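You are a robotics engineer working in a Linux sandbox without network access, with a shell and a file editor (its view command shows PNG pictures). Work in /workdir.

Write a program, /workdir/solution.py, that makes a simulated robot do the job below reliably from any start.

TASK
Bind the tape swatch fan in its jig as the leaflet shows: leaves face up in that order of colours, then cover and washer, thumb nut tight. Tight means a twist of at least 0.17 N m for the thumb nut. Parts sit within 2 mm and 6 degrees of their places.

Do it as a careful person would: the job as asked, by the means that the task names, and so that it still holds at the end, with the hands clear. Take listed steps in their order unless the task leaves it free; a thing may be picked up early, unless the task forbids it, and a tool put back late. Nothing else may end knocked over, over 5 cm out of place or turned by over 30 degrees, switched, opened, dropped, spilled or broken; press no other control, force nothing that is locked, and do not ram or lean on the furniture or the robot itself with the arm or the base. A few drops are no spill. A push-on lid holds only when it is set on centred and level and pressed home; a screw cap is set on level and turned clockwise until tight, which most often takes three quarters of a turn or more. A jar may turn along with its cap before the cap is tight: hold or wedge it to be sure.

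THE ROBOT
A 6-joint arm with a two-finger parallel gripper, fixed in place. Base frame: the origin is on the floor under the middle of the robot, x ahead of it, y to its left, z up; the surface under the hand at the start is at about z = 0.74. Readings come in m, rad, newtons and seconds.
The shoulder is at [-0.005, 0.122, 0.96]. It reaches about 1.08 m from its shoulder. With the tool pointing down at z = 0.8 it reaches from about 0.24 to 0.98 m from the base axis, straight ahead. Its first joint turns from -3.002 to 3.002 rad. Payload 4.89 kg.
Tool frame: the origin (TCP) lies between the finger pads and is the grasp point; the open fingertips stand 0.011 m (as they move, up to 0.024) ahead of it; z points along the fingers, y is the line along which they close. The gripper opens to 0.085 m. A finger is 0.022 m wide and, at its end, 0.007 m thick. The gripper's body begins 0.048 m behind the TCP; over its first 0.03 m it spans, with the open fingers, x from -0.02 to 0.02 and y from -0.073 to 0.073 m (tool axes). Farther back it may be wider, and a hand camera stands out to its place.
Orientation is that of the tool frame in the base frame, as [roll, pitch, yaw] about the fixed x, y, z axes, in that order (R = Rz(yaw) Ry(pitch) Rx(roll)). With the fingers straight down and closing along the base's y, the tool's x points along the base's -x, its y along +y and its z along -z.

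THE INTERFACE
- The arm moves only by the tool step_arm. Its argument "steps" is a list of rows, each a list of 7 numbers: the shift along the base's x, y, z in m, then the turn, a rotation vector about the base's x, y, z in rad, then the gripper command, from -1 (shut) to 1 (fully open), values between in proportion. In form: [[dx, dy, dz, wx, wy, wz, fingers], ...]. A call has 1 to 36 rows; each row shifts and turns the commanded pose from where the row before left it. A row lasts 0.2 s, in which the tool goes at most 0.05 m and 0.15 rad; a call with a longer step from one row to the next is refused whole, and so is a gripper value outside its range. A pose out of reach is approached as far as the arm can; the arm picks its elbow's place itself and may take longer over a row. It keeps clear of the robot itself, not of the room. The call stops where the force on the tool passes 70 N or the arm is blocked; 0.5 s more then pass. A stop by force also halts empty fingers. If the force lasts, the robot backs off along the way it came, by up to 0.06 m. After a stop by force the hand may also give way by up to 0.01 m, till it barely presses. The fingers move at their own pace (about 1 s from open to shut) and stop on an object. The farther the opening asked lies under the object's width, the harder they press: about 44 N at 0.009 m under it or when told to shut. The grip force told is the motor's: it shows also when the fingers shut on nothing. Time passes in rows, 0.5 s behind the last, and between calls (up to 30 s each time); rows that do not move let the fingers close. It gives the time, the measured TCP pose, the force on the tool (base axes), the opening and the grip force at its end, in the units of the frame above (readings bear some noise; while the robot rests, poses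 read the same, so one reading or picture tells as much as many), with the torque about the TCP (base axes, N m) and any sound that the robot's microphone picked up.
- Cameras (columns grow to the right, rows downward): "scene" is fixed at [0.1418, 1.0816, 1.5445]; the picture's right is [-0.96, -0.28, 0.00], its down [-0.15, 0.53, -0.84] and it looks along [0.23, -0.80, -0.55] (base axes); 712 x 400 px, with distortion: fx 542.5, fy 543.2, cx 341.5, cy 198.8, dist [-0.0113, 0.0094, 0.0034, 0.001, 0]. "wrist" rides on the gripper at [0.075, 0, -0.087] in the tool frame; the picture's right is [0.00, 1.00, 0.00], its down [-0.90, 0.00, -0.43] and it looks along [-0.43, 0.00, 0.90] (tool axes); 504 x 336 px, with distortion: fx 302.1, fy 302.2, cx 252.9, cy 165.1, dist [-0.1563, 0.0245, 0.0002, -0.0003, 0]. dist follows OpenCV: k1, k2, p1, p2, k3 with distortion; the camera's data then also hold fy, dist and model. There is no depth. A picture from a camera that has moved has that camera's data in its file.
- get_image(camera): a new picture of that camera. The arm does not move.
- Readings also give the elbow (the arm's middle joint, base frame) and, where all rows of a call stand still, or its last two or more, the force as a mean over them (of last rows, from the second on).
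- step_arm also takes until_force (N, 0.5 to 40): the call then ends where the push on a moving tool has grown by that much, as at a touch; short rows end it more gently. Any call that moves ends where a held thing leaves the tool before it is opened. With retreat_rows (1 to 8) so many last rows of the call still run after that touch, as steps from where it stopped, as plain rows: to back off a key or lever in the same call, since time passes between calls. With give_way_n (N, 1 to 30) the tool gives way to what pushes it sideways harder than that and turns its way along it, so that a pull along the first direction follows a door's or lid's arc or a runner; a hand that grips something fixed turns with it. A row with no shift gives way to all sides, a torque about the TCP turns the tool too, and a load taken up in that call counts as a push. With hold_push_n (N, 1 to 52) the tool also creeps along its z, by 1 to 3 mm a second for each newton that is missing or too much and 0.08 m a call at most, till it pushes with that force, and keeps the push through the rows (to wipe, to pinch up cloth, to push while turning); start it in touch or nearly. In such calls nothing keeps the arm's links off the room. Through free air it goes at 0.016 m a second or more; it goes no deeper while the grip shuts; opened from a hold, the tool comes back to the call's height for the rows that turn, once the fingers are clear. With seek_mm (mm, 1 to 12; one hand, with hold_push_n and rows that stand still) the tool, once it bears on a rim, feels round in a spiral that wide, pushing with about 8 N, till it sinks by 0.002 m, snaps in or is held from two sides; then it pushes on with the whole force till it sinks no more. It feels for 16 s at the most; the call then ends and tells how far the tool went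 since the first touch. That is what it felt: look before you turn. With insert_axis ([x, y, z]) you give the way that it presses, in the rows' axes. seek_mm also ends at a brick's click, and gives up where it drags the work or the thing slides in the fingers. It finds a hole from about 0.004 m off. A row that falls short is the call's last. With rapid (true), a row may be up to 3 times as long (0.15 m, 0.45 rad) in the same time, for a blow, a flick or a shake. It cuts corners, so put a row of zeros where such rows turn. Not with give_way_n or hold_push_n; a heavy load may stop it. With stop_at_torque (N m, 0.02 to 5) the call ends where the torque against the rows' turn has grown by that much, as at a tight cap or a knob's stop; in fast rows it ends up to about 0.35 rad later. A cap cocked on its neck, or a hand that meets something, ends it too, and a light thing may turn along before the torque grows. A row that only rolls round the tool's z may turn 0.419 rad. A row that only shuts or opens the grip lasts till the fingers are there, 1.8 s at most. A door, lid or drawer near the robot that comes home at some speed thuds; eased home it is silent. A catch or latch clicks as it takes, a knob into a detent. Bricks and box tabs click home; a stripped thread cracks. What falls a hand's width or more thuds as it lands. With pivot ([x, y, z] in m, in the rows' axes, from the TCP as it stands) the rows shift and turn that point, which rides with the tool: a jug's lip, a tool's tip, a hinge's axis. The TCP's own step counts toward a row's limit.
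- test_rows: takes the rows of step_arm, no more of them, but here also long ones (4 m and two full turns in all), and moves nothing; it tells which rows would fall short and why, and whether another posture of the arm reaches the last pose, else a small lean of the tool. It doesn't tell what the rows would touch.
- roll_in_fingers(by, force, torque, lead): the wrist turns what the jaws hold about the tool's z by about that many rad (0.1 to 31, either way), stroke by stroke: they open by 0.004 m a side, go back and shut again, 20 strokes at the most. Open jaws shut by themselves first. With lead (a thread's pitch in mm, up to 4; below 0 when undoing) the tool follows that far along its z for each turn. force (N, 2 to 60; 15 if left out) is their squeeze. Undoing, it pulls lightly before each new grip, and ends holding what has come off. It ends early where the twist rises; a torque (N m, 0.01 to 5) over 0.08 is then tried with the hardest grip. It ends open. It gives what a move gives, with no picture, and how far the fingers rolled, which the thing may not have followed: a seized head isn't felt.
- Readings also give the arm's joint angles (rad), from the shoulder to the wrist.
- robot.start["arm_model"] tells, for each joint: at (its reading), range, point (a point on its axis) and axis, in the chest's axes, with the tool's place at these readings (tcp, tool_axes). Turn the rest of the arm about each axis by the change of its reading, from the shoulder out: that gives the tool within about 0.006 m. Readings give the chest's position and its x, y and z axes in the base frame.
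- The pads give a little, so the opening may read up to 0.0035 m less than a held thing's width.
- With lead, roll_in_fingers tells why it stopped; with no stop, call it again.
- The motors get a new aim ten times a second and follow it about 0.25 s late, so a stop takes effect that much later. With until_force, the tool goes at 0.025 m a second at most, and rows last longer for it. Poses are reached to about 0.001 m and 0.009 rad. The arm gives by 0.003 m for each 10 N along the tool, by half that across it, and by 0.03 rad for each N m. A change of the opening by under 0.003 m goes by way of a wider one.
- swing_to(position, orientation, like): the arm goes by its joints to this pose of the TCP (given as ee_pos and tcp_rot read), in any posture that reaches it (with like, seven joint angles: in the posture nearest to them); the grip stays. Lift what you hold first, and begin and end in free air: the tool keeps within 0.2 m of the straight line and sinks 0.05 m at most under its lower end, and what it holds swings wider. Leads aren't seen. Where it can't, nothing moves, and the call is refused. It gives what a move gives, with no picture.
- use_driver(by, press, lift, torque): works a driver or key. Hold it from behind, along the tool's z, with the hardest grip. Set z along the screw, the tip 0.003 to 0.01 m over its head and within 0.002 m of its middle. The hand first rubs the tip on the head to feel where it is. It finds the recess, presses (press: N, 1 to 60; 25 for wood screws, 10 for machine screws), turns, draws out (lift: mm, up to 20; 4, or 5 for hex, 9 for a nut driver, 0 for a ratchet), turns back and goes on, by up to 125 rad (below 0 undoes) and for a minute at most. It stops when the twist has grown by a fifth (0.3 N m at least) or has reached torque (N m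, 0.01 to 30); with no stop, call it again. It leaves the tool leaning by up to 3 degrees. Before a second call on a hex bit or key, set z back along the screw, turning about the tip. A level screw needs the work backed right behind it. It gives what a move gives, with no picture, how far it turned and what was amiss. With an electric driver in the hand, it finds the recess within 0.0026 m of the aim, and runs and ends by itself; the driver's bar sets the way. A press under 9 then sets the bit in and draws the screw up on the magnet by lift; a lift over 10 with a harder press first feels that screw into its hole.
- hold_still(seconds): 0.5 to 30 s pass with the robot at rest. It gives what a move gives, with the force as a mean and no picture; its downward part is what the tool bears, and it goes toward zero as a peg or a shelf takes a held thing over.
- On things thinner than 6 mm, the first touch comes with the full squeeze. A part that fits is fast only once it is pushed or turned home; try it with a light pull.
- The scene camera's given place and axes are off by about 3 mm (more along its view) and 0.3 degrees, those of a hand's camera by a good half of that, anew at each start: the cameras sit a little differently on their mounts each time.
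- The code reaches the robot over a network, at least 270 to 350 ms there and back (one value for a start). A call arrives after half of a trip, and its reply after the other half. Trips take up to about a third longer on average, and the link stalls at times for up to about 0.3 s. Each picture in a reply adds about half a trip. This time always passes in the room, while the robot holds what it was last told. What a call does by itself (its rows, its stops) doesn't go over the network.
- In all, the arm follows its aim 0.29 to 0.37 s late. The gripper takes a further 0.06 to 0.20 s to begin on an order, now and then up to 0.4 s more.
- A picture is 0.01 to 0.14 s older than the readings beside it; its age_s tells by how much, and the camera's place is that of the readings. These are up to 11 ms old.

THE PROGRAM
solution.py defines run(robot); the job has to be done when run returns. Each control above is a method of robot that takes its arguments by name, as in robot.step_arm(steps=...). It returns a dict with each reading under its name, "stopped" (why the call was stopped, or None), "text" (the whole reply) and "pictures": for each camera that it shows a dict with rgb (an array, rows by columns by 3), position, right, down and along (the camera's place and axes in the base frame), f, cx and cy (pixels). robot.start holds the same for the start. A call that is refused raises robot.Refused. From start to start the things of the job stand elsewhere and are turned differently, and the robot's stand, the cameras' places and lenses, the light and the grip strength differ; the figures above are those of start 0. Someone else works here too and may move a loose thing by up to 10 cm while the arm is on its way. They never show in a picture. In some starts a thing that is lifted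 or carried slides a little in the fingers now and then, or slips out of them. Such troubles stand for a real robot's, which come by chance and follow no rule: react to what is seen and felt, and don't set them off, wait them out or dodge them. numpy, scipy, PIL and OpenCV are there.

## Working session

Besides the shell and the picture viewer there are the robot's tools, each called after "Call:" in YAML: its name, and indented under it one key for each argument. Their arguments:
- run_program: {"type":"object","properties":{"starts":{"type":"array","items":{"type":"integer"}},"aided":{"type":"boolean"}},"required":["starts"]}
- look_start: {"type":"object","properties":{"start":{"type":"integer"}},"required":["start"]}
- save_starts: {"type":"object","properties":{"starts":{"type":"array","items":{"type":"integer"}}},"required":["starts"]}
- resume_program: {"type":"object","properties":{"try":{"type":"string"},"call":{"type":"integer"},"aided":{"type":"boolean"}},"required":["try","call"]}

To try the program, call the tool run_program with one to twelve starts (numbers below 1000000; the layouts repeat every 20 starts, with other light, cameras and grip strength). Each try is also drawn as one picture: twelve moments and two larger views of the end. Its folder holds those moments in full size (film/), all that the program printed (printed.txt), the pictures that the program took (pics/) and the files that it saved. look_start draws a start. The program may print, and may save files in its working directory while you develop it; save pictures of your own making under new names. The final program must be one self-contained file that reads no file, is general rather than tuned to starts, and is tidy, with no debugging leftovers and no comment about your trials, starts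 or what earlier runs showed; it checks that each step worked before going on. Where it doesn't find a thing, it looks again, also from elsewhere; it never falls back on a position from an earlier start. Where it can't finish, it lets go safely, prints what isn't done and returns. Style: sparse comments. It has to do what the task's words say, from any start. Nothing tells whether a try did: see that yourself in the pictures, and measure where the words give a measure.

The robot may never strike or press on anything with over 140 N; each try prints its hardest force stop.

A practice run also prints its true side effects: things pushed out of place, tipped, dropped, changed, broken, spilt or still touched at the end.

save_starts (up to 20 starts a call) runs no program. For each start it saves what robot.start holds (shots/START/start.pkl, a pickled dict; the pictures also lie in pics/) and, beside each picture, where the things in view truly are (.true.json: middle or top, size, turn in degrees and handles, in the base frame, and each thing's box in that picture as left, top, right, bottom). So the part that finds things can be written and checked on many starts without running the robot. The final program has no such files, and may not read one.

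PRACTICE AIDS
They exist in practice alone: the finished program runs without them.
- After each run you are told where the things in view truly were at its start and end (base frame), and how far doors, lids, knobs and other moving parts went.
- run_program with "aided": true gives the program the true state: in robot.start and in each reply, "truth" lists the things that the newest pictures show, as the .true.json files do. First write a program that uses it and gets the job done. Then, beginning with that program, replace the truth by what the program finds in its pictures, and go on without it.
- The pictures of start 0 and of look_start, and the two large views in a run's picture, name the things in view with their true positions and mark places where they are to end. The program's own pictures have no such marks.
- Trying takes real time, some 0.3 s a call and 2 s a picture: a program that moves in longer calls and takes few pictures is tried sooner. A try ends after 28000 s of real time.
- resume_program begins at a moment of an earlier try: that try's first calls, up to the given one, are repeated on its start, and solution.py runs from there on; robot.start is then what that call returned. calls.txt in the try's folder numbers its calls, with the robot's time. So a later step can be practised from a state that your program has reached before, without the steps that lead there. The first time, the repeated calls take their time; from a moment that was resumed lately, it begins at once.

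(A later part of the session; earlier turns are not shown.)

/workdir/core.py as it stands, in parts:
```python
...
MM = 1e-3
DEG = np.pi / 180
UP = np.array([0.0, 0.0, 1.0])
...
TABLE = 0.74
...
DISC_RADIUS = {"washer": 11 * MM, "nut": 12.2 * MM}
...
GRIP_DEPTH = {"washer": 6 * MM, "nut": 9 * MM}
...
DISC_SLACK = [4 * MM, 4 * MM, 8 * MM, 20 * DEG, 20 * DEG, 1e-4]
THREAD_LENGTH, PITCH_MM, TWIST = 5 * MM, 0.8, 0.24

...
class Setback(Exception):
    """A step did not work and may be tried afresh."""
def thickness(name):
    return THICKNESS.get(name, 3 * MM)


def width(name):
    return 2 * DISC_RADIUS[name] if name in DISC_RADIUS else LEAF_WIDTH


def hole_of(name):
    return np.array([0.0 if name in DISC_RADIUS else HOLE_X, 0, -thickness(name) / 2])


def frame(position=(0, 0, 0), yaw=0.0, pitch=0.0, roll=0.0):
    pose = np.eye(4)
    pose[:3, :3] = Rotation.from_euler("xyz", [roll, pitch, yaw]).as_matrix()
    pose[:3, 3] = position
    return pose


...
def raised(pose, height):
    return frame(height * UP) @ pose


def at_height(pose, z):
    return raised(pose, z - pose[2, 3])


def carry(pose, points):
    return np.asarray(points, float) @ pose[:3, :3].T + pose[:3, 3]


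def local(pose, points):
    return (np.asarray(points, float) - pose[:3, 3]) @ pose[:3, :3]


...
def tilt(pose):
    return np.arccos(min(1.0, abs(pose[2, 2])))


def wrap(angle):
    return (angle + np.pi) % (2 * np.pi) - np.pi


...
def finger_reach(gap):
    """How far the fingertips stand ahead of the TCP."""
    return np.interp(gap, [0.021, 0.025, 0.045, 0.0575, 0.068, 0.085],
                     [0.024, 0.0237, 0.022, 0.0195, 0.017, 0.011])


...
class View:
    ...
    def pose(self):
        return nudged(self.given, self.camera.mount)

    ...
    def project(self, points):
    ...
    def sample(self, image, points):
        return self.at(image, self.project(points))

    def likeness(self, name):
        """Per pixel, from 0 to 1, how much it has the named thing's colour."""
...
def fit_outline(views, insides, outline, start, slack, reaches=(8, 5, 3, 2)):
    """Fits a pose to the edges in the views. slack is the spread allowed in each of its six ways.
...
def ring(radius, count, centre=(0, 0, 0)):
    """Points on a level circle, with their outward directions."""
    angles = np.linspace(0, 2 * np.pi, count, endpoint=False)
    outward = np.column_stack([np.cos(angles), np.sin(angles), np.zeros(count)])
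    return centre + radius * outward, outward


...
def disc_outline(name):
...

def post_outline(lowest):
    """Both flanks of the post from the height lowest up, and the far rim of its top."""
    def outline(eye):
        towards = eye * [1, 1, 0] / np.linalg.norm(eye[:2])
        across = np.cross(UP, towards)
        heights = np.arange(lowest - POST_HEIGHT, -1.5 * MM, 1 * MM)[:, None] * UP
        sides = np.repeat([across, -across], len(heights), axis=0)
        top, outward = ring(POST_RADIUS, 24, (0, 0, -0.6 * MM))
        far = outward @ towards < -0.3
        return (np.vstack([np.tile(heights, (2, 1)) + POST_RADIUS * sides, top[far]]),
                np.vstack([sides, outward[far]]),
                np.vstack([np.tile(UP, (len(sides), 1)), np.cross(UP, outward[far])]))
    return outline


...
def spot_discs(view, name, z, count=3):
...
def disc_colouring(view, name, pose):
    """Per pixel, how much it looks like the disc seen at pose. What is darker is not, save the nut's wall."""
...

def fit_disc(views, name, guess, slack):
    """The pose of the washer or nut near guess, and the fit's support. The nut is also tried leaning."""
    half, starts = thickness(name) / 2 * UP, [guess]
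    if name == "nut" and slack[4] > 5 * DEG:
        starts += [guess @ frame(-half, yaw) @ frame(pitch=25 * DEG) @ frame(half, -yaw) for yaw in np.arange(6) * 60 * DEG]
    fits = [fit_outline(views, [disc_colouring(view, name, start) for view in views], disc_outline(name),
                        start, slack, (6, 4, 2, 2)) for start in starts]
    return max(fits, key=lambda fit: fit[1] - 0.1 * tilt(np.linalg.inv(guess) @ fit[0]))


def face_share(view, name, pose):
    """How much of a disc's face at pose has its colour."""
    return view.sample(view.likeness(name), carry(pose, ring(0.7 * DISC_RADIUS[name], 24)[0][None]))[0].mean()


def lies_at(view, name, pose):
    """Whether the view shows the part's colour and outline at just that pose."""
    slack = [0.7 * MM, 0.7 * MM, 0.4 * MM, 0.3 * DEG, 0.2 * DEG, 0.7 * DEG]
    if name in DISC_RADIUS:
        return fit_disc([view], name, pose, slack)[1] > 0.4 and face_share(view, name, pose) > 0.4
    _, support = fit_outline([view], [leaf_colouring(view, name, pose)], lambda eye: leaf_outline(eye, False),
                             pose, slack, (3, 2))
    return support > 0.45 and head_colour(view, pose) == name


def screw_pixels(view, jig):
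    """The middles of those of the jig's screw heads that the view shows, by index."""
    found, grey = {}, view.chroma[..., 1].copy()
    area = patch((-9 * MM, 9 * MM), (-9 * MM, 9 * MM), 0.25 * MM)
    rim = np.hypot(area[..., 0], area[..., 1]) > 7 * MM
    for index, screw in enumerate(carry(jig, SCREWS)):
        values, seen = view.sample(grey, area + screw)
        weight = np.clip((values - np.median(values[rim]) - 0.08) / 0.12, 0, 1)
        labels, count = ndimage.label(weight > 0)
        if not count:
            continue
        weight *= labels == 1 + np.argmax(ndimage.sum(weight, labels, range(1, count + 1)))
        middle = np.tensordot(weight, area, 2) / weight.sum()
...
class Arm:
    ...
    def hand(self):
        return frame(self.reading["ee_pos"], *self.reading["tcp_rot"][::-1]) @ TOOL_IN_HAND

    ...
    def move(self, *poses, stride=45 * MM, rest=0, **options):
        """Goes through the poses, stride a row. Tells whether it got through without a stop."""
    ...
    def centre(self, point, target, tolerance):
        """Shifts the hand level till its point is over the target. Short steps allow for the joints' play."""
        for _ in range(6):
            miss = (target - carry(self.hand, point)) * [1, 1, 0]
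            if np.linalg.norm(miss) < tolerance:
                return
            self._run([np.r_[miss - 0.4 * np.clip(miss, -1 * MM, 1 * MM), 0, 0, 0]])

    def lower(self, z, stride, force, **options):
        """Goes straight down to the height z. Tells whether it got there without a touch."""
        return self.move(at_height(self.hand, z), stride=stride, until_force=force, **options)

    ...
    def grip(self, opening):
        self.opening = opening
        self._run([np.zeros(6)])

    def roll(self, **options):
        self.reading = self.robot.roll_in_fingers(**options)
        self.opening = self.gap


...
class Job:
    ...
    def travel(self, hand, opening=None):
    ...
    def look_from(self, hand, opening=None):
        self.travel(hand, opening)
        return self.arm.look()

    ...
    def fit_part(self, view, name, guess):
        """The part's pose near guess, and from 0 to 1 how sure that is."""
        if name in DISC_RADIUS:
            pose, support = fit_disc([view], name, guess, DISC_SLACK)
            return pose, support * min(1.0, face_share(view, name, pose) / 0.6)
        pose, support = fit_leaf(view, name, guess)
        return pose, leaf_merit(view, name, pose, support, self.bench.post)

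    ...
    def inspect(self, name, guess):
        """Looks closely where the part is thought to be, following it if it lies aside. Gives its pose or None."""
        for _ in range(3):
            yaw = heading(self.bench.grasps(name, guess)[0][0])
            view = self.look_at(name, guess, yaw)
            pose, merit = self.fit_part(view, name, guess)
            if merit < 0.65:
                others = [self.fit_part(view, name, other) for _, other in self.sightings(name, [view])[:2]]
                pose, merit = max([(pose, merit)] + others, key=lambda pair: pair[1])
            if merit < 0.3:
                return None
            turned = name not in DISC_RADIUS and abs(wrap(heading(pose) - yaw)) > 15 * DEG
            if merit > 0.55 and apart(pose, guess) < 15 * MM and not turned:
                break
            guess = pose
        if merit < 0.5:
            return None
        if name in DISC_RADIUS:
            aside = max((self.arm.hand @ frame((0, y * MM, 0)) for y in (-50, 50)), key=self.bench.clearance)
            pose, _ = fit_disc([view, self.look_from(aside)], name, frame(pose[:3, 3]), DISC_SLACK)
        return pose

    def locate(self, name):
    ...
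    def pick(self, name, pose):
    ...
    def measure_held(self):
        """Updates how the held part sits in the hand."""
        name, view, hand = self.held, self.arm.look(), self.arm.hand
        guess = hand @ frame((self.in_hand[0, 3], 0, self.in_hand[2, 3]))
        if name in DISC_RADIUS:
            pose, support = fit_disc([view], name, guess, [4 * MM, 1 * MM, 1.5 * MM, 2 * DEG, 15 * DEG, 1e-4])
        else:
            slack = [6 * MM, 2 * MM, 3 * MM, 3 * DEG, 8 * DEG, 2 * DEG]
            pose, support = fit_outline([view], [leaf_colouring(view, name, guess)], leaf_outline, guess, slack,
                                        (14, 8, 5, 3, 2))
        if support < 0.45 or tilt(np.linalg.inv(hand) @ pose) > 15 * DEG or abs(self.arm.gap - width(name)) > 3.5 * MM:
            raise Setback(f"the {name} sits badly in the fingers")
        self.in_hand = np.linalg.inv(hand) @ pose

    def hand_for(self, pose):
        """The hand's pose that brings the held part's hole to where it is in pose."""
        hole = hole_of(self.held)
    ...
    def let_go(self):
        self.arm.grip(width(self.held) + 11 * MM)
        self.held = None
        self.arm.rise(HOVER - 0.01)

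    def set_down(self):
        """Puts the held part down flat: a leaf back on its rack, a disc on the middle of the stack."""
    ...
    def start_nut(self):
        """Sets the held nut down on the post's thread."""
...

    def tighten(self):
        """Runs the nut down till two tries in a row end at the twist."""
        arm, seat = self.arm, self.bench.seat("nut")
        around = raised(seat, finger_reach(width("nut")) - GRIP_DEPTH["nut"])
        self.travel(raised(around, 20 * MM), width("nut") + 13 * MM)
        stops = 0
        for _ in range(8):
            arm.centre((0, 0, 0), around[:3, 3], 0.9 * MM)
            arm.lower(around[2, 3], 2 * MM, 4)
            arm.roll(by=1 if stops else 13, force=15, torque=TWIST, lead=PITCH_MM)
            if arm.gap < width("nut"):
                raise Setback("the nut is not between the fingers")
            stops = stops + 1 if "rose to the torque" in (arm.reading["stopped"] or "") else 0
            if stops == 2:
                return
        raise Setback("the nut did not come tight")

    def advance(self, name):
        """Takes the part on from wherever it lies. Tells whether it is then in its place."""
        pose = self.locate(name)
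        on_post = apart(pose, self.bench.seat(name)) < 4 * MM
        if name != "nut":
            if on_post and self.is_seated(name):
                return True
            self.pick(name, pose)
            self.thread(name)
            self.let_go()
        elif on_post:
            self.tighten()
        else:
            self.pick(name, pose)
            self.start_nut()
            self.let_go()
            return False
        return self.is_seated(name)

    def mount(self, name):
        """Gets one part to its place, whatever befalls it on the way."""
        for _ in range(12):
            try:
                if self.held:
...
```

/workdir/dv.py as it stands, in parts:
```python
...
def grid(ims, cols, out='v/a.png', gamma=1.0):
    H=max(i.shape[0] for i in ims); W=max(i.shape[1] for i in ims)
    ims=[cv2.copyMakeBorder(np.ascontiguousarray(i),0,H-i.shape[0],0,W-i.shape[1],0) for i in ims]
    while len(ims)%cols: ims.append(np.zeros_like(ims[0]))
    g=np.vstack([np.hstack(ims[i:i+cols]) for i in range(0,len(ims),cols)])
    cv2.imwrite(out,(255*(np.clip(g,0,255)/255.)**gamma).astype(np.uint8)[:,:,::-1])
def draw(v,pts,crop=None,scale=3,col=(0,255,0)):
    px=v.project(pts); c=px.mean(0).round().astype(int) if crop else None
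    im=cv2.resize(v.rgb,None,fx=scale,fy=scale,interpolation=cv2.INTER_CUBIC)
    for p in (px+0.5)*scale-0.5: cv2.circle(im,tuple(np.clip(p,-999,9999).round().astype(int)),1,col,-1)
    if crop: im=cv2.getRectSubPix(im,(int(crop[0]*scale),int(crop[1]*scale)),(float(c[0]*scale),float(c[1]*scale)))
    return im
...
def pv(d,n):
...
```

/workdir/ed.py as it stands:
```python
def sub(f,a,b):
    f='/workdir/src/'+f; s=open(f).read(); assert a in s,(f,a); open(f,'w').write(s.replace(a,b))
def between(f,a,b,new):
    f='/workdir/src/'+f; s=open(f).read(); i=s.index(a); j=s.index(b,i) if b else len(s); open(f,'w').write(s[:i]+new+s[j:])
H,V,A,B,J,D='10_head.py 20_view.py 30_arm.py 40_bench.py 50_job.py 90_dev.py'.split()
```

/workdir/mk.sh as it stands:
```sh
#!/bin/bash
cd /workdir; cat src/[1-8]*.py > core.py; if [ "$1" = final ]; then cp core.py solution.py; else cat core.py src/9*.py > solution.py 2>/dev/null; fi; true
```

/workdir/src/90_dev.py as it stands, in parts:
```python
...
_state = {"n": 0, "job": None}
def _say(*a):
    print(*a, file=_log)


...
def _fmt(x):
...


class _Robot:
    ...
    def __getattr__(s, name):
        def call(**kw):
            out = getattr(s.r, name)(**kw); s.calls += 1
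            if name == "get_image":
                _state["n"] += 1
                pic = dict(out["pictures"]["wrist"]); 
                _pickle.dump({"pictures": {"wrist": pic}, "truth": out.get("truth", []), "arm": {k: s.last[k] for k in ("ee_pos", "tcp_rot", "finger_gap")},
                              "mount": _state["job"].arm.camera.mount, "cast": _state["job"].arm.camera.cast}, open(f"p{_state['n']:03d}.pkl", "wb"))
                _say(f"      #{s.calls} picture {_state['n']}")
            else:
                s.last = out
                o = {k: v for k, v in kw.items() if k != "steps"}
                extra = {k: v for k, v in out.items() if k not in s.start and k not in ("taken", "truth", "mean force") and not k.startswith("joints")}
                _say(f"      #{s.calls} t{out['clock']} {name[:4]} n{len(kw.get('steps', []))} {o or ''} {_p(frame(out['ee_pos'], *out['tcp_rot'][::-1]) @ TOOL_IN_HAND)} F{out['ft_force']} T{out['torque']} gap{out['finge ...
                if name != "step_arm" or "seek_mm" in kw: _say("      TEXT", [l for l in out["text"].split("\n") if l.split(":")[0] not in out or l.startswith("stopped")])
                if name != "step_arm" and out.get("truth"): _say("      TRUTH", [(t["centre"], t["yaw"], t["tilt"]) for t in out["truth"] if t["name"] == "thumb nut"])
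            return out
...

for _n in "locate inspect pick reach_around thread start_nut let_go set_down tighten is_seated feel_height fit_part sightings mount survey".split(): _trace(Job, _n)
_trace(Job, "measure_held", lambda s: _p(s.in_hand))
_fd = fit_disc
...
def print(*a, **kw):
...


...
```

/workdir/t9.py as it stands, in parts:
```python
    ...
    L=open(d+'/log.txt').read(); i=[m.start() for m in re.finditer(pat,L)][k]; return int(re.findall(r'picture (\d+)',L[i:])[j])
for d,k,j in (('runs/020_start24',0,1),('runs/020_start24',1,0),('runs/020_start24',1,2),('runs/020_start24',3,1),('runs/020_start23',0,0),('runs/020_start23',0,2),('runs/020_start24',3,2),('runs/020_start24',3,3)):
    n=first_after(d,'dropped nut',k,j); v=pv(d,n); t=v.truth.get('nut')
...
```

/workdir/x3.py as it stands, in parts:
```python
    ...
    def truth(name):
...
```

```bash
cd /workdir; cat res.py; cat t11.py | head -40; cat > t12.py <<'E'
from dv import *
ims=[]
for d,ns in (('runs/020_start24',[20,21,24,25,26,27,32,33]),('runs/021_start37',[51,52,53,54])):
  for n in ns:
    v=pv(d,n); t=v.truth.get('nut')
    if not t: print(n,'none'); continue
    c=v.project(np.array([t['centre']]))[0]
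    print(n,t['centre'],t['tilt'],c)
    im=cv2.getRectSubPix(v.rgb,(90,90),(float(c[0]),float(c[1])))
    ims.append(cv2.putText(cv2.resize(im,None,fx=3,fy=3,interpolation=cv2.INTER_CUBIC),str(n),(4,18),0,0.6,(255,0,0),2))
grid(ims,4,gamma=0.9)
E
./mk.sh; python3 t12.py
```

```text
# usage: res.py rundir name [extra.py]
import sys,base64,pickle,os
os.system('/workdir/mk.sh')
b=open(f'{sys.argv[1]}/state_{sys.argv[2]}.pkl','rb').read()
s=open('solution.py').read().replace('#RESUME',f'RESUME = {base64.b64encode(b)!r}')
if len(sys.argv)>3: s=s.replace('#EXTRA',open(sys.argv[3]).read())
open('solution.py','w').write(s); print('call',pickle.loads(b)['calls'])
from t10 import *
import core, itertools
def P(p): r=Rotation.from_matrix(p[:3,:3]).as_euler('xyz',degrees=True); return np.r_[p[:3,3]*1e3,r[:2]].round(1)
def outline(R,ch,rb,bt,bd,T):
    def o(eye):
        rim = silhouette(*ring(R, 60, -ch * UP), T - 2 * ch, eye)
        points, away = ring(rb, 30,-bt*UP)
        bore = silhouette(points, -away, bd, eye)
        return [np.vstack(pair) for pair in zip(rim, bore)]
    return o
def cases(name):
    out=[]
    for d in sorted(glob.glob('runs/018_*')):
        L=open(d+'/log.txt').read(); L=L[L.index('mount '+name):]
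        if name=='washer': L=L[:L.index('mount nut')]
        for n in re.findall(r'picture (\d+)',L):
            v=pv(d,int(n)); t=v.truth.get(name)
            if t and t['tilt']<3 and np.hypot(*(np.array(t['centre'][:2])-v.truth['board']['centre'][:2]-np.array([0,.054])))>0.004 or (t and t['centre'][2]>0.805 and t['tilt']<3):
                g=frame(np.array(t['centre'])+thickness(name)/2*UP,np.pi/2); out.append((v,g,disc_colouring(v,name,g)))
    return out
def ev(C,o):
    r=[fit_outline([v],[i],o,g,[2*MM,2*MM,0.7*MM,10*DEG,10*DEG,1e-4],(4,2,2)) for v,g,i in C]
    e=np.array([P(np.linalg.inv(c[1])@p) for c,(p,s) in zip(C,r)]); s=np.array([s for p,s in r])
    return round(s.mean(),2),round(s.min(),2),e.mean(0).round(1),e.std(0).round(1)
if __name__=='__main__':
    C=cases('washer'); print(len(C))
    for R,ch,rb in itertools.product((10.8,11),(0,0.5),(3.5,3.8)):
        print(R,ch,rb,*ev(C,outline(R*MM,ch*MM,rb*MM,ch*MM,(2-2*ch)*MM,2*MM)))
    C=cases('nut'); print(len(C))
    for R,ch,rb,bt in itertools.product((12,12.4),(0.7,1.5),(3,3.4),(0,)):
        print(R,ch,rb,bt,*ev(C,outline(R*MM,ch*MM,rb*MM,bt*MM,0,12*MM)))
    ims=[]
    for v,g,i in C[:8]:
        o=outline(12.2*MM,1.5*MM,3*MM,0,0,12*MM); p,s=fit_outline([v],[i],o,g,[2*MM,2*MM,0.7*MM,1*DEG,1*DEG,1e-4],(4,2,2)); ims.append(draw(v,carry(p,o(local(p,v.pose[:3,3]))[0]),crop=(70,70),scale=5))
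    grid(ims,4,gamma=0.7)
20 [0.617, -0.256, 0.746] 180 [274.18 296.08]
21 [0.617, -0.256, 0.746] 180 [271.35 370.31]
24 [0.648, -0.14, 0.825] 180 [252.89 209.42]
25 [0.605, -0.149, 0.758] 180 [265.02  90.71]
26 [0.605, -0.149, 0.758] 180 [350.71  94.19]
27 [0.648, -0.14, 0.825] 180 [253.49 211.08]
32 [0.656, -0.134, 0.753] 90 [258.59  92.88]
33 [0.656, -0.134, 0.753] 90 [253.68  93.97]
51 [0.485, 0.092, 0.746] 0 [255.46  87.86]
52 [0.485, 0.092, 0.746] 0 [337.26  89.38]
53 [0.707, -0.039, 0.814] 0 [253.26 208.39]
54 [0.708, -0.04, 0.8] 0 [256.66  89.23]
```

View /workdir/v/a.png

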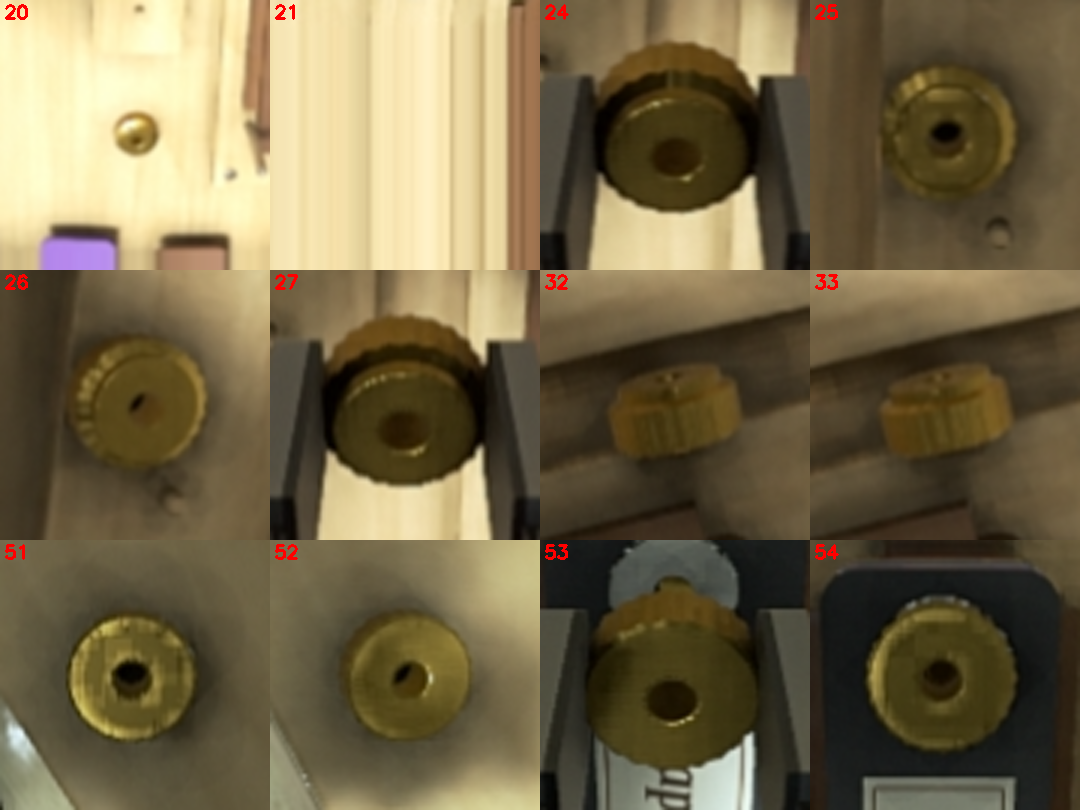

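```bash
cd /workdir; cp -r src src_bak1; cat > e6.py <<'E'
from ed import *
sub(V,'''def post_outline(lowest):''','''def standing_nut_outline(eye):
    """The outline of the nut seen from its side: the rims of both faces and the flanks between them."""
    radius, depth = DISC_RADIUS["nut"], thickness("nut")
    towards = eye * [1, 1, 0] / np.linalg.norm(eye[:2])
    sides = np.repeat([np.cross(UP, towards), np.cross(towards, UP)], 14, axis=0)
    parts = [(radius * sides - np.tile(np.linspace(0.15, 0.85, 14), 2)[:, None] * depth * UP, sides,
              np.tile(UP, (len(sides), 1)))]
    for z, side in ((0.0, 1), (-depth, -1)):
        rim, outward = ring(0.92 * radius, 72, z * UP)
        shown = (outward @ towards) * np.sign(side * (z - eye[2])) > 0.55
        parts.append((rim[shown], np.tile(side * UP, (shown.sum(), 1)), np.cross(UP, outward[shown])))
    return [np.vstack(column) for column in zip(*parts)]


def post_outline(lowest):''')
between(V,'def fit_disc(','def lies_at','''def fit_disc(views, name, guess, slack):
    """The pose of the washer or nut near guess, and the fit's support."""
    if on_its_side(guess):
        return fit_outline(views, [view.likeness(name) for view in views], standing_nut_outline, guess, slack, (6, 4, 2, 2))
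    return fit_outline(views, [disc_colouring(view, name, guess) for view in views], disc_outline(name),
                       guess, slack, (6, 4, 2, 2))


def fit_loose_disc(views, name, guess):
    """Like fit_disc for a disc that lies free. The nut is also tried leaning and on its side."""
    half = thickness(name) / 2 * UP
    middle = frame(carry(guess, -half))
    leans = [(0, 0)]
    if name == "nut":
        leans += [(yaw, 25) for yaw in range(0, 360, 60)] + [(yaw, 90) for yaw in range(0, 180, 30)]
    starts = [middle @ frame(yaw=yaw * DEG, pitch=pitch * DEG) @ frame(half) for yaw, pitch in leans]
    fits = [fit_disc(views, name, start, STANDING_SLACK if on_its_side(start) else DISC_SLACK) for start in starts]
    return max(fits, key=lambda fit: fit[1] - 0.1 * tilt(fit[0]))


def face_share(view, name, pose):
    """How much of a disc's face at pose has its colour; on its side, how much of its girth."""
    circle, _ = ring(0.7 * DISC_RADIUS[name], 24, hole_of(name) * on_its_side(pose))
    return view.sample(view.likeness(name), carry(pose, circle[None]))[0].mean()


def collar_shade(view, pose):
    """How dark the nut's face is near its rim, on the camera's side: the wall of an upturned collar shows there."""
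    _, outward = ring(1.0, 72)
    eye = local(pose, view.pose[:3, 3])
    near = outward[outward[:, :2] @ eye[:2] > 0.5 * np.linalg.norm(eye[:2])]
    radii = np.arange(5.5, 12.1, 0.5) * MM
    light = np.median(view.sample(view.light, carry(pose, radii[:, None, None] * near))[0], axis=1)
    return 1 - light[4:].min() / np.median(light[:4])


''')
sub(V,'return fit_disc([view], name, pose, slack)[1] > 0.4','return fit_disc([view], name, pose, slack)[1] > 0.4')
sub(H,'''THREAD_LENGTH,''','''STANDING_SLACK = [6 * MM, 4 * MM, 4 * MM, 15 * DEG, 5 * DEG, 1e-4]
THREAD_LENGTH,''')
sub(H,'''def wrap(angle):''','''def on_its_side(pose):
    return tilt(pose) > 60 * DEG


def wrap(angle):''')
sub(J,'pose, support = fit_disc([view], name, guess, DISC_SLACK)','pose, support = fit_loose_disc([view], name, guess)')
sub(J,'pose, _ = fit_disc([view, self.look_from(aside)], name, frame(pose[:3, 3]), DISC_SLACK)','pose, _ = fit_loose_disc([view, self.look_from(aside)], name, pose)')
E
python3 e6.py; ./mk.sh; cat > t13.py <<'E'
from t10 import *
import sys
def P(p): return np.r_[carry(p,hole_of('nut'))*1e3,np.degrees(tilt(p))].round(1)
# in-hand views
for d in sorted(glob.glob('runs/01[2-9]_*')+glob.glob('runs/02*_*')):
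    try: L=open(d+'/log.txt').read()
    except: continue
    row=[]
    for m in re.finditer(r'> measure_held\n.*picture (\d+)\n.*fit_disc nut 1 \[\((.*),(.*),(.*) y(.*) p(.*) r(.*)\), (.*)\]',L):
        v=pv(d,int(m[1])); g=frame(np.array([float(m[k]) for k in (2,3,4)])*MM,*[float(m[k])*DEG for k in (5,6,7)])
        p,s=fit_disc([v],'nut',g,[4 * MM, 1 * MM, 1.5 * MM, 2 * DEG, 15 * DEG, 1e-4])
        t=v.truth.get('nut',{}).get('tilt')
        row.append(f"{m[1]} t{t} s{s:.2f} c{collar_shade(v,p):.2f}|")
    print(d[5:],*row)
E
python3 t13.py
```

```text
012_start20
014_start20
015_start20
016_start22
017_start25
017_start30
017_start31
017_start33
018_start25 64 t35 s0.92 c0.01| 67 t0 s0.94 c0.20|
018_start30 59 t0 s0.86 c0.12|
018_start31 59 t1 s0.97 c0.06|
019_start27 59 t0 s0.90 c0.13|
019_start28 54 t0 s0.93 c0.24|
019_start32 69 t0 s0.95 c0.19|
019_start33 53 t0 s0.95 c0.18|
020_start21 20 t0 s0.95 c0.22| 23 t1 s1.00 c0.26|
020_start23 16 t0 s0.90 c0.34| 19 t0 s0.97 c0.32| 22 t0 s0.98 c0.38| 25 t23 s0.82 c0.06| 28 t0 s0.94 c0.33|
020_start24 16 t0 s0.95 c0.13| 24 t180 s0.79 c0.41| 27 t180 s0.76 c0.39| 30 t180 s0.74 c0.49| 40 t90 s0.63 c0.24|
020_start26 16 t0 s0.96 c0.19| 19 t0 s0.97 c0.15| 23 t0 s1.00 c0.16| 26 t0 s1.00 c0.20| 29 t1 s0.99 c0.18|
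021_start34 57 t0 s0.92 c0.14|
021_start35 53 t1 s0.95 c0.18|
021_start36 54 t0 s0.95 c0.08|
021_start37 53 t0 s0.93 c0.11|
021_start38 57 t1 s0.93 c0.14|
021_start39 58 t0 s0.95 c0.18|
```

```bash
cd /workdir; cat > t14.py <<'E'
from t10 import *
ims=[]
for d,ns in (('runs/020_start24',[16,24,27,30]),('runs/020_start23',[16,22,28]),('runs/020_start21',[23]),('runs/019_start28',[54]),('runs/019_start32',[69]),('runs/018_start25',[64]),('runs/021_start36',[54])):
    L=open(d+'/log.txt').read()
    for m in re.finditer(r'> measure_held\n.*picture (\d+)\n.*fit_disc nut 1 \[\((.*),(.*),(.*) y(.*) p(.*) r(.*)\), (.*)\]',L):
        if int(m[1]) not in ns: continue
        v=pv(d,int(m[1])); g=frame(np.array([float(m[k]) for k in (2,3,4)])*MM,*[float(m[k])*DEG for k in (5,6,7)])
        p,s=fit_disc([v],'nut',g,[4 * MM, 1 * MM, 1.5 * MM, 2 * DEG, 15 * DEG, 1e-4])
        _, outward = ring(1.0, 72); eye = local(p, v.pose[:3, 3])
        near = outward[outward[:, :2] @ eye[:2] > 0.5 * np.linalg.norm(eye[:2])]
        radii = np.arange(5.5, 15.1, 0.5) * MM
        light = np.median(v.sample(v.light, carry(p, radii[:, None, None] * near))[0], axis=1)
        print(d[-2:],m[1],(100*light/np.median(light[:4])).round().astype(int))
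        ims.append(draw(v,carry(p,np.vstack([disc_outline('nut')(eye)[0],near*0.0105])),crop=(70,70),scale=4))
grid(ims,4,gamma=0.8)
E
python3 t14.py
```

```text
24 16 [100 101 100  99  98  95  92  90  89  88  87  87  87  95  98 108 112 114 114 123]
24 24 [100 100 100 100  99  96  94  96 101 105 106 101  85  59  37  34  36  50  71  90]
24 27 [102 101  99  99  96  94  92 101 108 100 105 112  97  61  31  23  35  48  56  75]
24 30 [102 101  99  97  96  93  92  93  95  97  99  98  79  51  29  24  32  44  54  73]
23 16 [101 100 100  97  95  93  90  86  83  82  79  78  74  66  69  81  85  85  90  97]
23 22 [101 101  99  99  97  95  92  89  87  83  80  79  75  62  66  80  84  84  86  93]
23 28 [101 101  99  97  94  90  88  86  83  81  76  73  73  67  71  80  86  87  89  99]
21 23 [102 101  99  96  95  93  90  88  85  83  81  81  77  74  72  75  78  79  79  88]
28 54 [102 100 100  97  95  93  91  88  86  85  84  82  81  76  71  70  71  72  73  73]
32 69 [102 101  99  99  97  94  91  89  87  86  83  87  88  81  82  84  87  87  86  84]
25 64 [ 97  99 101 103 104 103 100  99  99  99  99  99 103 112 112  99  96  97 108 116]
36 54 [101 100 100  99  98  94  93  92  96  99 102 104 111 120 139 155 164 167 166 161]
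```

View /workdir/v/a.png

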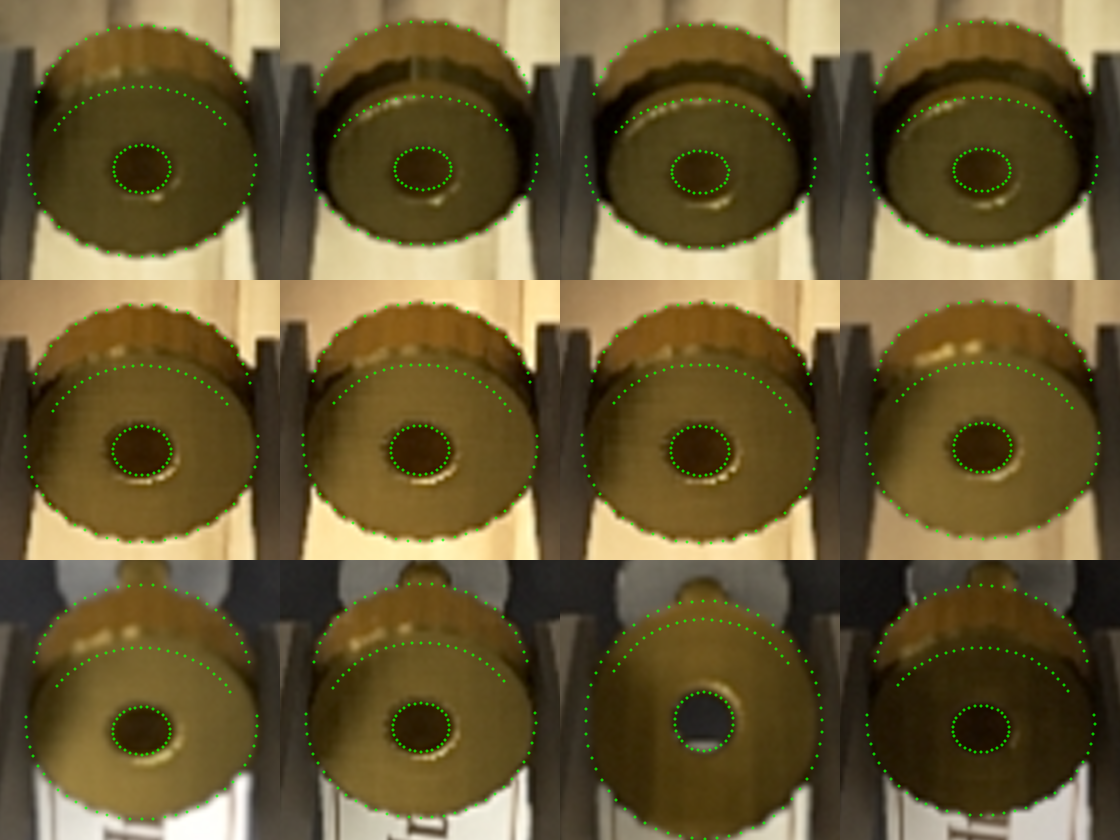

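```bash
cd /workdir; cat > e7.py <<'E'
from ed import *
between(V,'def collar_shade(','def lies_at','''def collar_is_up(view, pose):
    """Whether the held nut is upside down: then the step under its collar shows as a dark band beyond the face."""
    _, outward = ring(1.0, 72)
    eye = local(pose, view.pose[:3, 3])[:2]
    near = outward[outward[:, :2] @ eye > 0.5 * np.linalg.norm(eye)]
    radii = np.arange(8, 14.6, 0.5) * MM
    light = np.median(view.sample(view.light, carry(pose, radii[:, None, None] * near))[0], axis=1)
    return light[5:].min() < 0.53 * np.median(light[:5])


''')
sub(H,'THREAD_LENGTH, PITCH_MM, TWIST = 5 * MM, 0.8, 0.24','''THREAD_LENGTH, PITCH_MM = 5 * MM, 0.8
TWISTS = (0.24, 0.24, 0.24, 0.24, 0.21, 0.21, 0.19, 0.19)  # weak fingers slip before the higher ones
LEAN = 40 * DEG''')
between(J,'    def tighten(','    def advance','''    def tighten(self):
        """Runs the nut down till the twist has stopped it twice."""
        arm, seat = self.arm, self.bench.seat("nut")
        around = raised(seat, finger_reach(width("nut")) - GRIP_DEPTH["nut"])
        self.travel(raised(around, 20 * MM), width("nut") + 13 * MM)
        stops = 0
        for twist in TWISTS:
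            arm.centre((0, 0, 0), around[:3, 3], 0.9 * MM)
            arm.lower(around[2, 3], 2 * MM, 4)
            arm.roll(by=6 if stops else 13, force=15, torque=twist, lead=PITCH_MM)
            if arm.gap < width("nut"):
                raise Setback("the nut is not between the fingers")
            stops += "rose to the torque" in (arm.reading["stopped"] or "")
            if stops == 2:
                return
        raise Setback("the nut did not come tight")

    def turn_over(self, standing):
        """Sets the held nut on the cover and tips it by leaning the hand: onto its side unless standing, then flat."""
        arm, bench = self.arm, self.bench
        self.set_down()
        spot, gap = at_height(bench.jig, bench.stack_top), width("nut") + 8 * MM
        for side in (-1,) if standing else (1, -1):
            to_tcp = frame((-side * 6 * MM, 0, finger_reach(width("nut")) - 2.5 * MM))
            start, end = (spot @ frame(pitch=pitch) @ to_tcp for pitch in (LEAN, -LEAN))
            self.travel(raised(start, 35 * MM), gap)
            arm.centre((0, 0, 0), start[:3, 3], 0.7 * MM)
            arm.lower(start[2, 3], 2 * MM, 4)
            arm.move(raised(arm.hand, 0.5 * MM))
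            arm.grip(0.0)
            arm.move(raised(start, 30 * MM), raised(end, 30 * MM), stride=10 * MM)
            arm.centre((0, 0, 0), end[:3, 3], 0.7 * MM)
            arm.lower(end[2, 3], 2 * MM, 4)
            arm.grip(gap)
            arm.move(raised(end, 35 * MM), stride=10 * MM)

    def bring_nut(self, pose):
        """Takes the loose nut to the post, or first to the cover if it is not the right way up."""
        self.pick("nut", pose)
        if on_its_side(pose):
            self.turn_over(standing=True)
        elif collar_is_up(self.measure_held(), self.arm.hand @ self.in_hand):
            self.turn_over(standing=False)
        else:
            self.start_nut()
            self.let_go()

''')
sub(J,'''            self.pick(name, pose)
            self.start_nut()
            self.let_go()
            return False
''','''            self.bring_nut(pose)
            return False
''')
sub(J,'''"""Updates how the held part sits in the hand."""''','''"""Updates how the held part sits in the hand. Gives the view in which it was measured."""''')
sub(J,'''        self.in_hand = np.linalg.inv(hand) @ pose

    def hand_for''','''        self.in_hand = np.linalg.inv(hand) @ pose
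        return view

    def hand_for''')
sub(D,'''def fit_disc(views, name, guess, slack):
    out = _fd(views, name, guess, slack)
    if slack is not DISC_SLACK or len(views) > 1: _say("  < fit_disc", name, len(views), _fmt(out))
    return out''','''def fit_disc(views, name, guess, slack):
    out = _fd(views, name, guess, slack)
    if slack is not DISC_SLACK and slack is not STANDING_SLACK: _say("  < fit_disc", name, len(views), _fmt(out))
    return out
_fl = fit_loose_disc
def fit_loose_disc(views, name, guess):
    out = _fl(views, name, guess)
    if len(views) > 1: _say("  < fit_loose", name, _fmt(out), [(t["centre"], t["yaw"], t["tilt"]) for t in _state.get("truth", []) if t["name"].endswith(name)])
    return out''')
sub(D,'''                _state["n"] += 1
''','''                _state["n"] += 1; _state["truth"] = out.get("truth", [])
''')
sub(D,'sightings mount survey','sightings mount survey turn_over bring_nut')
E
python3 e7.py; ./mk.sh; cat > t15.py <<'E'
from t10 import *
def P(p): return np.r_[carry(p,hole_of('nut'))*1e3,np.degrees(tilt(p)),np.degrees(np.arctan2(p[1,2],p[0,2]))].round(1)
ims=[]
for d in sorted(glob.glob('runs/020_*')+glob.glob('runs/018_*')+glob.glob('runs/021_*')):
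    L=open(d+'/log.txt').read()
    for m in re.finditer(r'picture (\d+)\n.*fit_part view\d+ nut = \[\((.*),(.*),(.*) y.*\n(?:.*\n){0,3}?.*picture (\d+)\n.*fit_disc nut 2',L):
        v,w=pv(d,int(m[1])),pv(d,int(m[5])); t=v.truth.get('nut')
        if not t: continue
        g=frame(np.array(t['centre'])+np.array([2,-1,7])*MM)
        t0=time.time(); p,s=fit_loose_disc([v],'nut',g); q,s2=fit_loose_disc([v,w],'nut',p)
        print(d[-2:],m[1],np.array(t['centre'])*1e3,t['tilt'],'|',P(p)[3:],round(s,2),round(face_share(v,'nut',p),2),'|',P(q)-np.r_[np.array(t['centre'])*1e3,0,0],round(s2,2),round(time.time()-t0,1))
        if 20<t['tilt']<160:
            for u in (v,w): ims.append(draw(u,carry(q,(standing_nut_outline if on_its_side(q) else disc_outline('nut'))(local(q,u.pose[:3,3]))[0]),crop=(70,70),scale=4))
grid(ims,4,gamma=0.8)
E
python3 t15.py
```

```text
25 62 [618.  10. 752.] 35 | [30.4 97.1] 0.88 1.0 | [ 0.3  1.5  1.2 31.4 96.1] 0.91 3.2
30 57 [436.  81. 746.] 0 | [  7. 131.] 0.92 1.0 | [ -0.8   0.2   2.3   6.7 119.3] 0.91 3.0
31 54 [473.  -5. 746.] 0 | [  8.  121.6] 0.78 0.95 | [ -0.2  -0.1   1.5   7.8 126.6] 0.81 2.6
31 57 [397.  20. 746.] 0 | [12.1 64.1] 0.78 0.99 | [-0.5  0.3  1.4  7.5 99.2] 0.83 2.7
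21 14 [620.  -6. 746.] 0 | [  6.4 120.6] 0.93 1.0 | [  1.   -0.1   0.5   3.6 124.7] 0.87 2.7
21 16 [622.  -6. 746.] 0 | [  7.4 121.9] 0.92 1.0 | [  0.7  -0.3   1.3   6.8 125.1] 0.87 2.7
21 18 [624.  -5. 746.] 0 | [  8.3 124.7] 0.93 1.0 | [  0.8   0.5   1.    5.6 118.2] 0.92 2.7
21 21 [603.  13. 746.] 0 | [  4.3 -81.3] 0.87 1.0 | [  0.7   0.    1.1   6.7 129.2] 0.88 2.6
21 25 [ 607. -119.  746.] 180 | [  2.9 -50.1] 0.92 1.0 | [  0.2   0.6   0.9   2.5 -29.3] 0.9 3.0
23 14 [ 367. -233.  746.] 0 | [  2.3 123.7] 0.96 0.98 | [  0.1   0.    2.    7.1 178.4] 0.94 3.1
23 17 [492.   4. 746.] 0 | [10.1 59.4] 0.82 1.0 | [  0.5   0.9  -0.4   5.9 124.8] 0.86 3.1
23 20 [ 479. -233.  746.] 0 | [12. 54.] 0.71 0.92 | [  0.6   0.6   0.7   4.6 150.6] 0.77 3.1
23 26 [ 558. -147.  761.] 0 | [  9.9 126.9] 0.97 0.91 | [  0.3   0.7   0.9  11.4 133. ] 0.91 2.9
24 14 [ 532. -179.  746.] 0 | [ 10.8 134.6] 0.86 1.0 | [  0.3  -0.6   0.1   5.6 125.8] 0.9 2.8
24 22 [ 617. -256.  746.] 180 | [ 2.4 70.3] 0.77 1.0 | [ 0.4 -0.2  0.1  4.7 28.2] 0.81 3.2
24 28 [ 629. -257.  746.] 180 | [   8.5 -131.1] 0.83 0.99 | [ 0.5  0.5  0.   1.7 51.5] 0.89 4.5
26 14 [372. -40. 746.] 0 | [  3.2 113.2] 0.92 1.0 | [ 0.4 -0.8  0.8  7.  61.8] 0.84 2.9
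26 21 [ 564. -241.  754.] 0 | [  5.2 152.3] 0.86 0.97 | [  0.9  -0.1   2.3   4.9 156.7] 0.88 2.8
26 24 [ 459. -221.  746.] 0 | [  9.6 148.1] 0.87 0.99 | [  1.3  -0.5   1.3   8.2 140.3] 0.87 2.5
26 27 [ 457. -112.  758.] 0 | [  7.3 147. ] 0.79 0.98 | [  1.6  -0.3   0.7   6.4 152.4] 0.79 3.4
34 55 [ 476. -231.  746.] 0 | [  7.  124.3] 0.98 1.0 | [  0.   -0.6   1.    5.4 116.9] 0.93 2.9
34 58 [558. -91. 800.] 0 | [  3.3 132.3] 0.86 1.0 | [ -0.6   0.1   2.5   2.4 159.7] 0.83 2.6
35 51 [722. 146. 746.] 0 | [  7.5 139.8] 0.96 1.0 | [ -0.7   0.5   1.2   7.5 128.3] 0.9 2.9
35 54 [608.  60. 800.] 0 | [   0.3 -155.8] 0.84 1.0 | [  -1.3    1.5    3.1    1.6 -162.8] 0.79 2.8
36 52 [ 634. -187.  746.] 0 | [  4.1 111.4] 0.91 0.91 | [  0.6  -0.7   1.7  12.1 123.5] 0.9 3.6
36 55 [508. -91. 800.] 0 | [ 1.8 55.8] 0.87 0.71 | [  -0.1   -0.4    1.7    7.1 -172.1] 0.85 3.1
37 51 [485.  92. 746.] 0 | [10.2 18. ] 0.82 1.0 | [-0.5  0.1  0.6  5.2 58.2] 0.85 3.1
37 54 [708. -40. 800.] 0 | [  5.7 127.7] 0.92 1.0 | [ -0.6   0.5   2.5   3.8 162.9] 0.91 3.5
37 56 [709. -41. 794.] 0 | [  7.6 127. ] 0.98 1.0 | [ -0.9   0.8   2.3   5.6 154. ] 0.88 2.5
37 58 [708. -40. 794.] 0 | [  2.8 124.5] 0.99 1.0 | [   0.1    0.3    2.3    2.8 -173.1] 0.91 3.6
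38 55 [724.  60. 746.] 0 | [ 6.  93.6] 0.96 1.0 | [ 1.   0.4  1.2  4.7 87.7] 0.93 2.7
38 58 [608.  59. 800.] 0 | [  2.9 169.9] 0.89 1.0 | [   1.3    0.9    1.6    7.1 -164.6] 0.82 3.3
39 56 [ 654. -173.  746.] 0 | [  7.2 139.1] 0.94 1.0 | [  1.2  -0.3   1.7   8.1 133.9] 0.94 2.8
39 59 [559.   9. 800.] 0 | [  2.8 161. ] 0.96 1.0 | [   0.1    0.7    2.2    5.5 -175.4] 0.92 2.6
```

View /workdir/v/a.png

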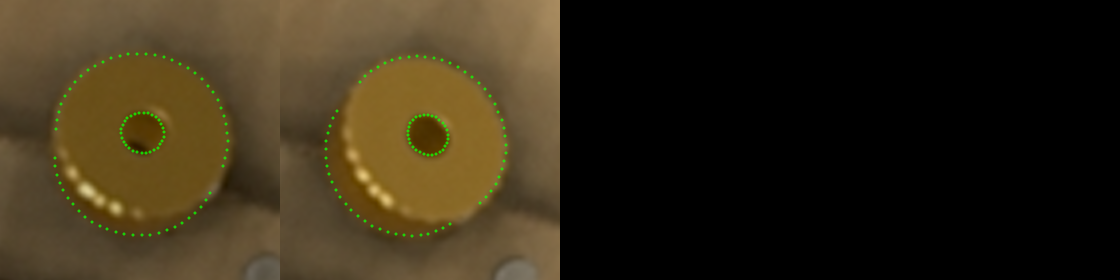

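```bash
cd /workdir; cat > t16.py <<'E'
from t10 import *
def P(p): return np.r_[carry(p,hole_of('nut'))*1e3,np.degrees(tilt(p)),np.degrees(np.arctan2(p[1,2],p[0,2]))].round(1)
ims=[]; d='runs/020_start24'
for n in range(31,45):
    try: v=pv(d,n)
    except: break
    t=v.truth.get('nut')
    if not t or t['tilt']!=90: continue
    for s,g in spot_discs(v,'nut',TABLE+14*MM)[:1]:
        p,su=fit_loose_disc([v],'nut',g)
        print(n,round(v.tool[2,3],2),t['centre'],round(s,2),P(g),P(p),round(su,2),round(face_share(v,'nut',p),2))
        ims.append(draw(v,carry(p,(standing_nut_outline if on_its_side(p) else disc_outline('nut'))(local(p,v.pose[:3,3]))[0]),crop=(70,70),scale=4))
grid(ims,4,gamma=0.8)
E
python3 t16.py
cat > x4.py <<'E'
def _do(s):
    s.bench.__dict__.update(_saved["bench"]); s.arm.camera.__dict__.update(_saved["camera"]); s.order = _saved["order"]
    s.arm.opening = s.arm.gap; s.arm.robot.calls = _saved["calls"]
    # upend it on purpose, then stand it on its side, and let the program sort it out each time
    for standing in (False, True):
        s.pick("nut", s.locate("nut"))
        if standing:
            s.turn_over(False); s.pick("nut", s.locate("nut")); v = s.measure_held(); _say("COLLAR", collar_is_up(v, s.arm.hand @ s.in_hand))
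            s.set_down()
        else:
            s.turn_over(False)
            s.bring_nut(s.locate("nut"))
    s.mount("nut")
Job.do = _do
E
python3 res.py runs/021_start34 nut x4.py
```

```text
31 0.84 [0.656, -0.134, 0.753] 0.69 [ 653.4 -136.   748.     0.     0. ] [ 650.3 -135.9  744.    85.8   -1.8] 0.7 0.87
32 0.84 [0.656, -0.134, 0.753] 0.63 [ 656.5 -135.7  748.     0.     0. ] [ 655.6 -134.2  757.5   89.    -2.2] 0.89 0.96
33 0.84 [0.656, -0.134, 0.753] 0.64 [ 654.9 -135.7  748.     0.     0. ] [ 655.8 -134.   756.8   88.9   -2.4] 0.94 0.95
34 1.08 [0.656, -0.134, 0.753] 0.32 [ 917.5 -286.   748.     0.     0. ] [ 919.3 -284.6  753.9   40.   -13.1] 0.58 0.13
35 1.08 [0.656, -0.134, 0.753] 0.75 [ 655. -136.  748.    0.    0.] [ 653.3 -137.5  754.6   77.2  -14.4] 0.7 0.97
36 1.08 [0.656, -0.134, 0.753] 0.69 [ 658.  -133.9  748.     0.     0. ] [ 658.2 -136.3  748.1   87.    -2.7] 0.99 0.95
37 1.08 [0.656, -0.134, 0.753] 0.5 [451.  378.4 748.    0.    0. ] [451.2 380.3 757.3  69.1  86.1] 0.65 0.87
38 0.84 [0.656, -0.134, 0.753] 0.69 [ 658.5 -133.9  748.     0.     0. ] [ 656.1 -134.1  757.1   88.3   -1.2] 0.78 1.0
39 0.84 [0.656, -0.134, 0.753] 0.64 [ 654.2 -131.5  748.     0.     0. ] [ 655.3 -130.   754.2   87.9   91.3] 0.57 0.92
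40 0.85 [0.648, -0.139, 0.825] 0.34 [ 718.7 -162.2  748.     0.     0. ] [ 721.5 -160.7  745.3   88.8   42.1] 0.48 0.77
41 0.84 [0.707, -0.192, 0.767] 0.35 [ 727.  -160.9  748.     0.     0. ] [ 727.3 -165.7  750.7   39.8   81.9] 0.34 0.4
42 0.84 [0.707, -0.192, 0.767] 0.41 [ 721.1 -205.4  748.     0.     0. ] [ 720.3 -204.3  749.9   89.9  104.1] 0.81 0.69
43 0.84 [0.707, -0.192, 0.767] 0.33 [ 726.8 -155.5  748.     0.     0. ] [ 729.3 -156.6  747.9   15.5  125.4] 0.3 0.36
44 0.84 [0.707, -0.192, 0.767] 0.73 [ 705.8 -192.3  748.     0.     0. ] [ 707.6 -191.6  755.1   86.3   89.2] 0.85 0.95
call 340
```

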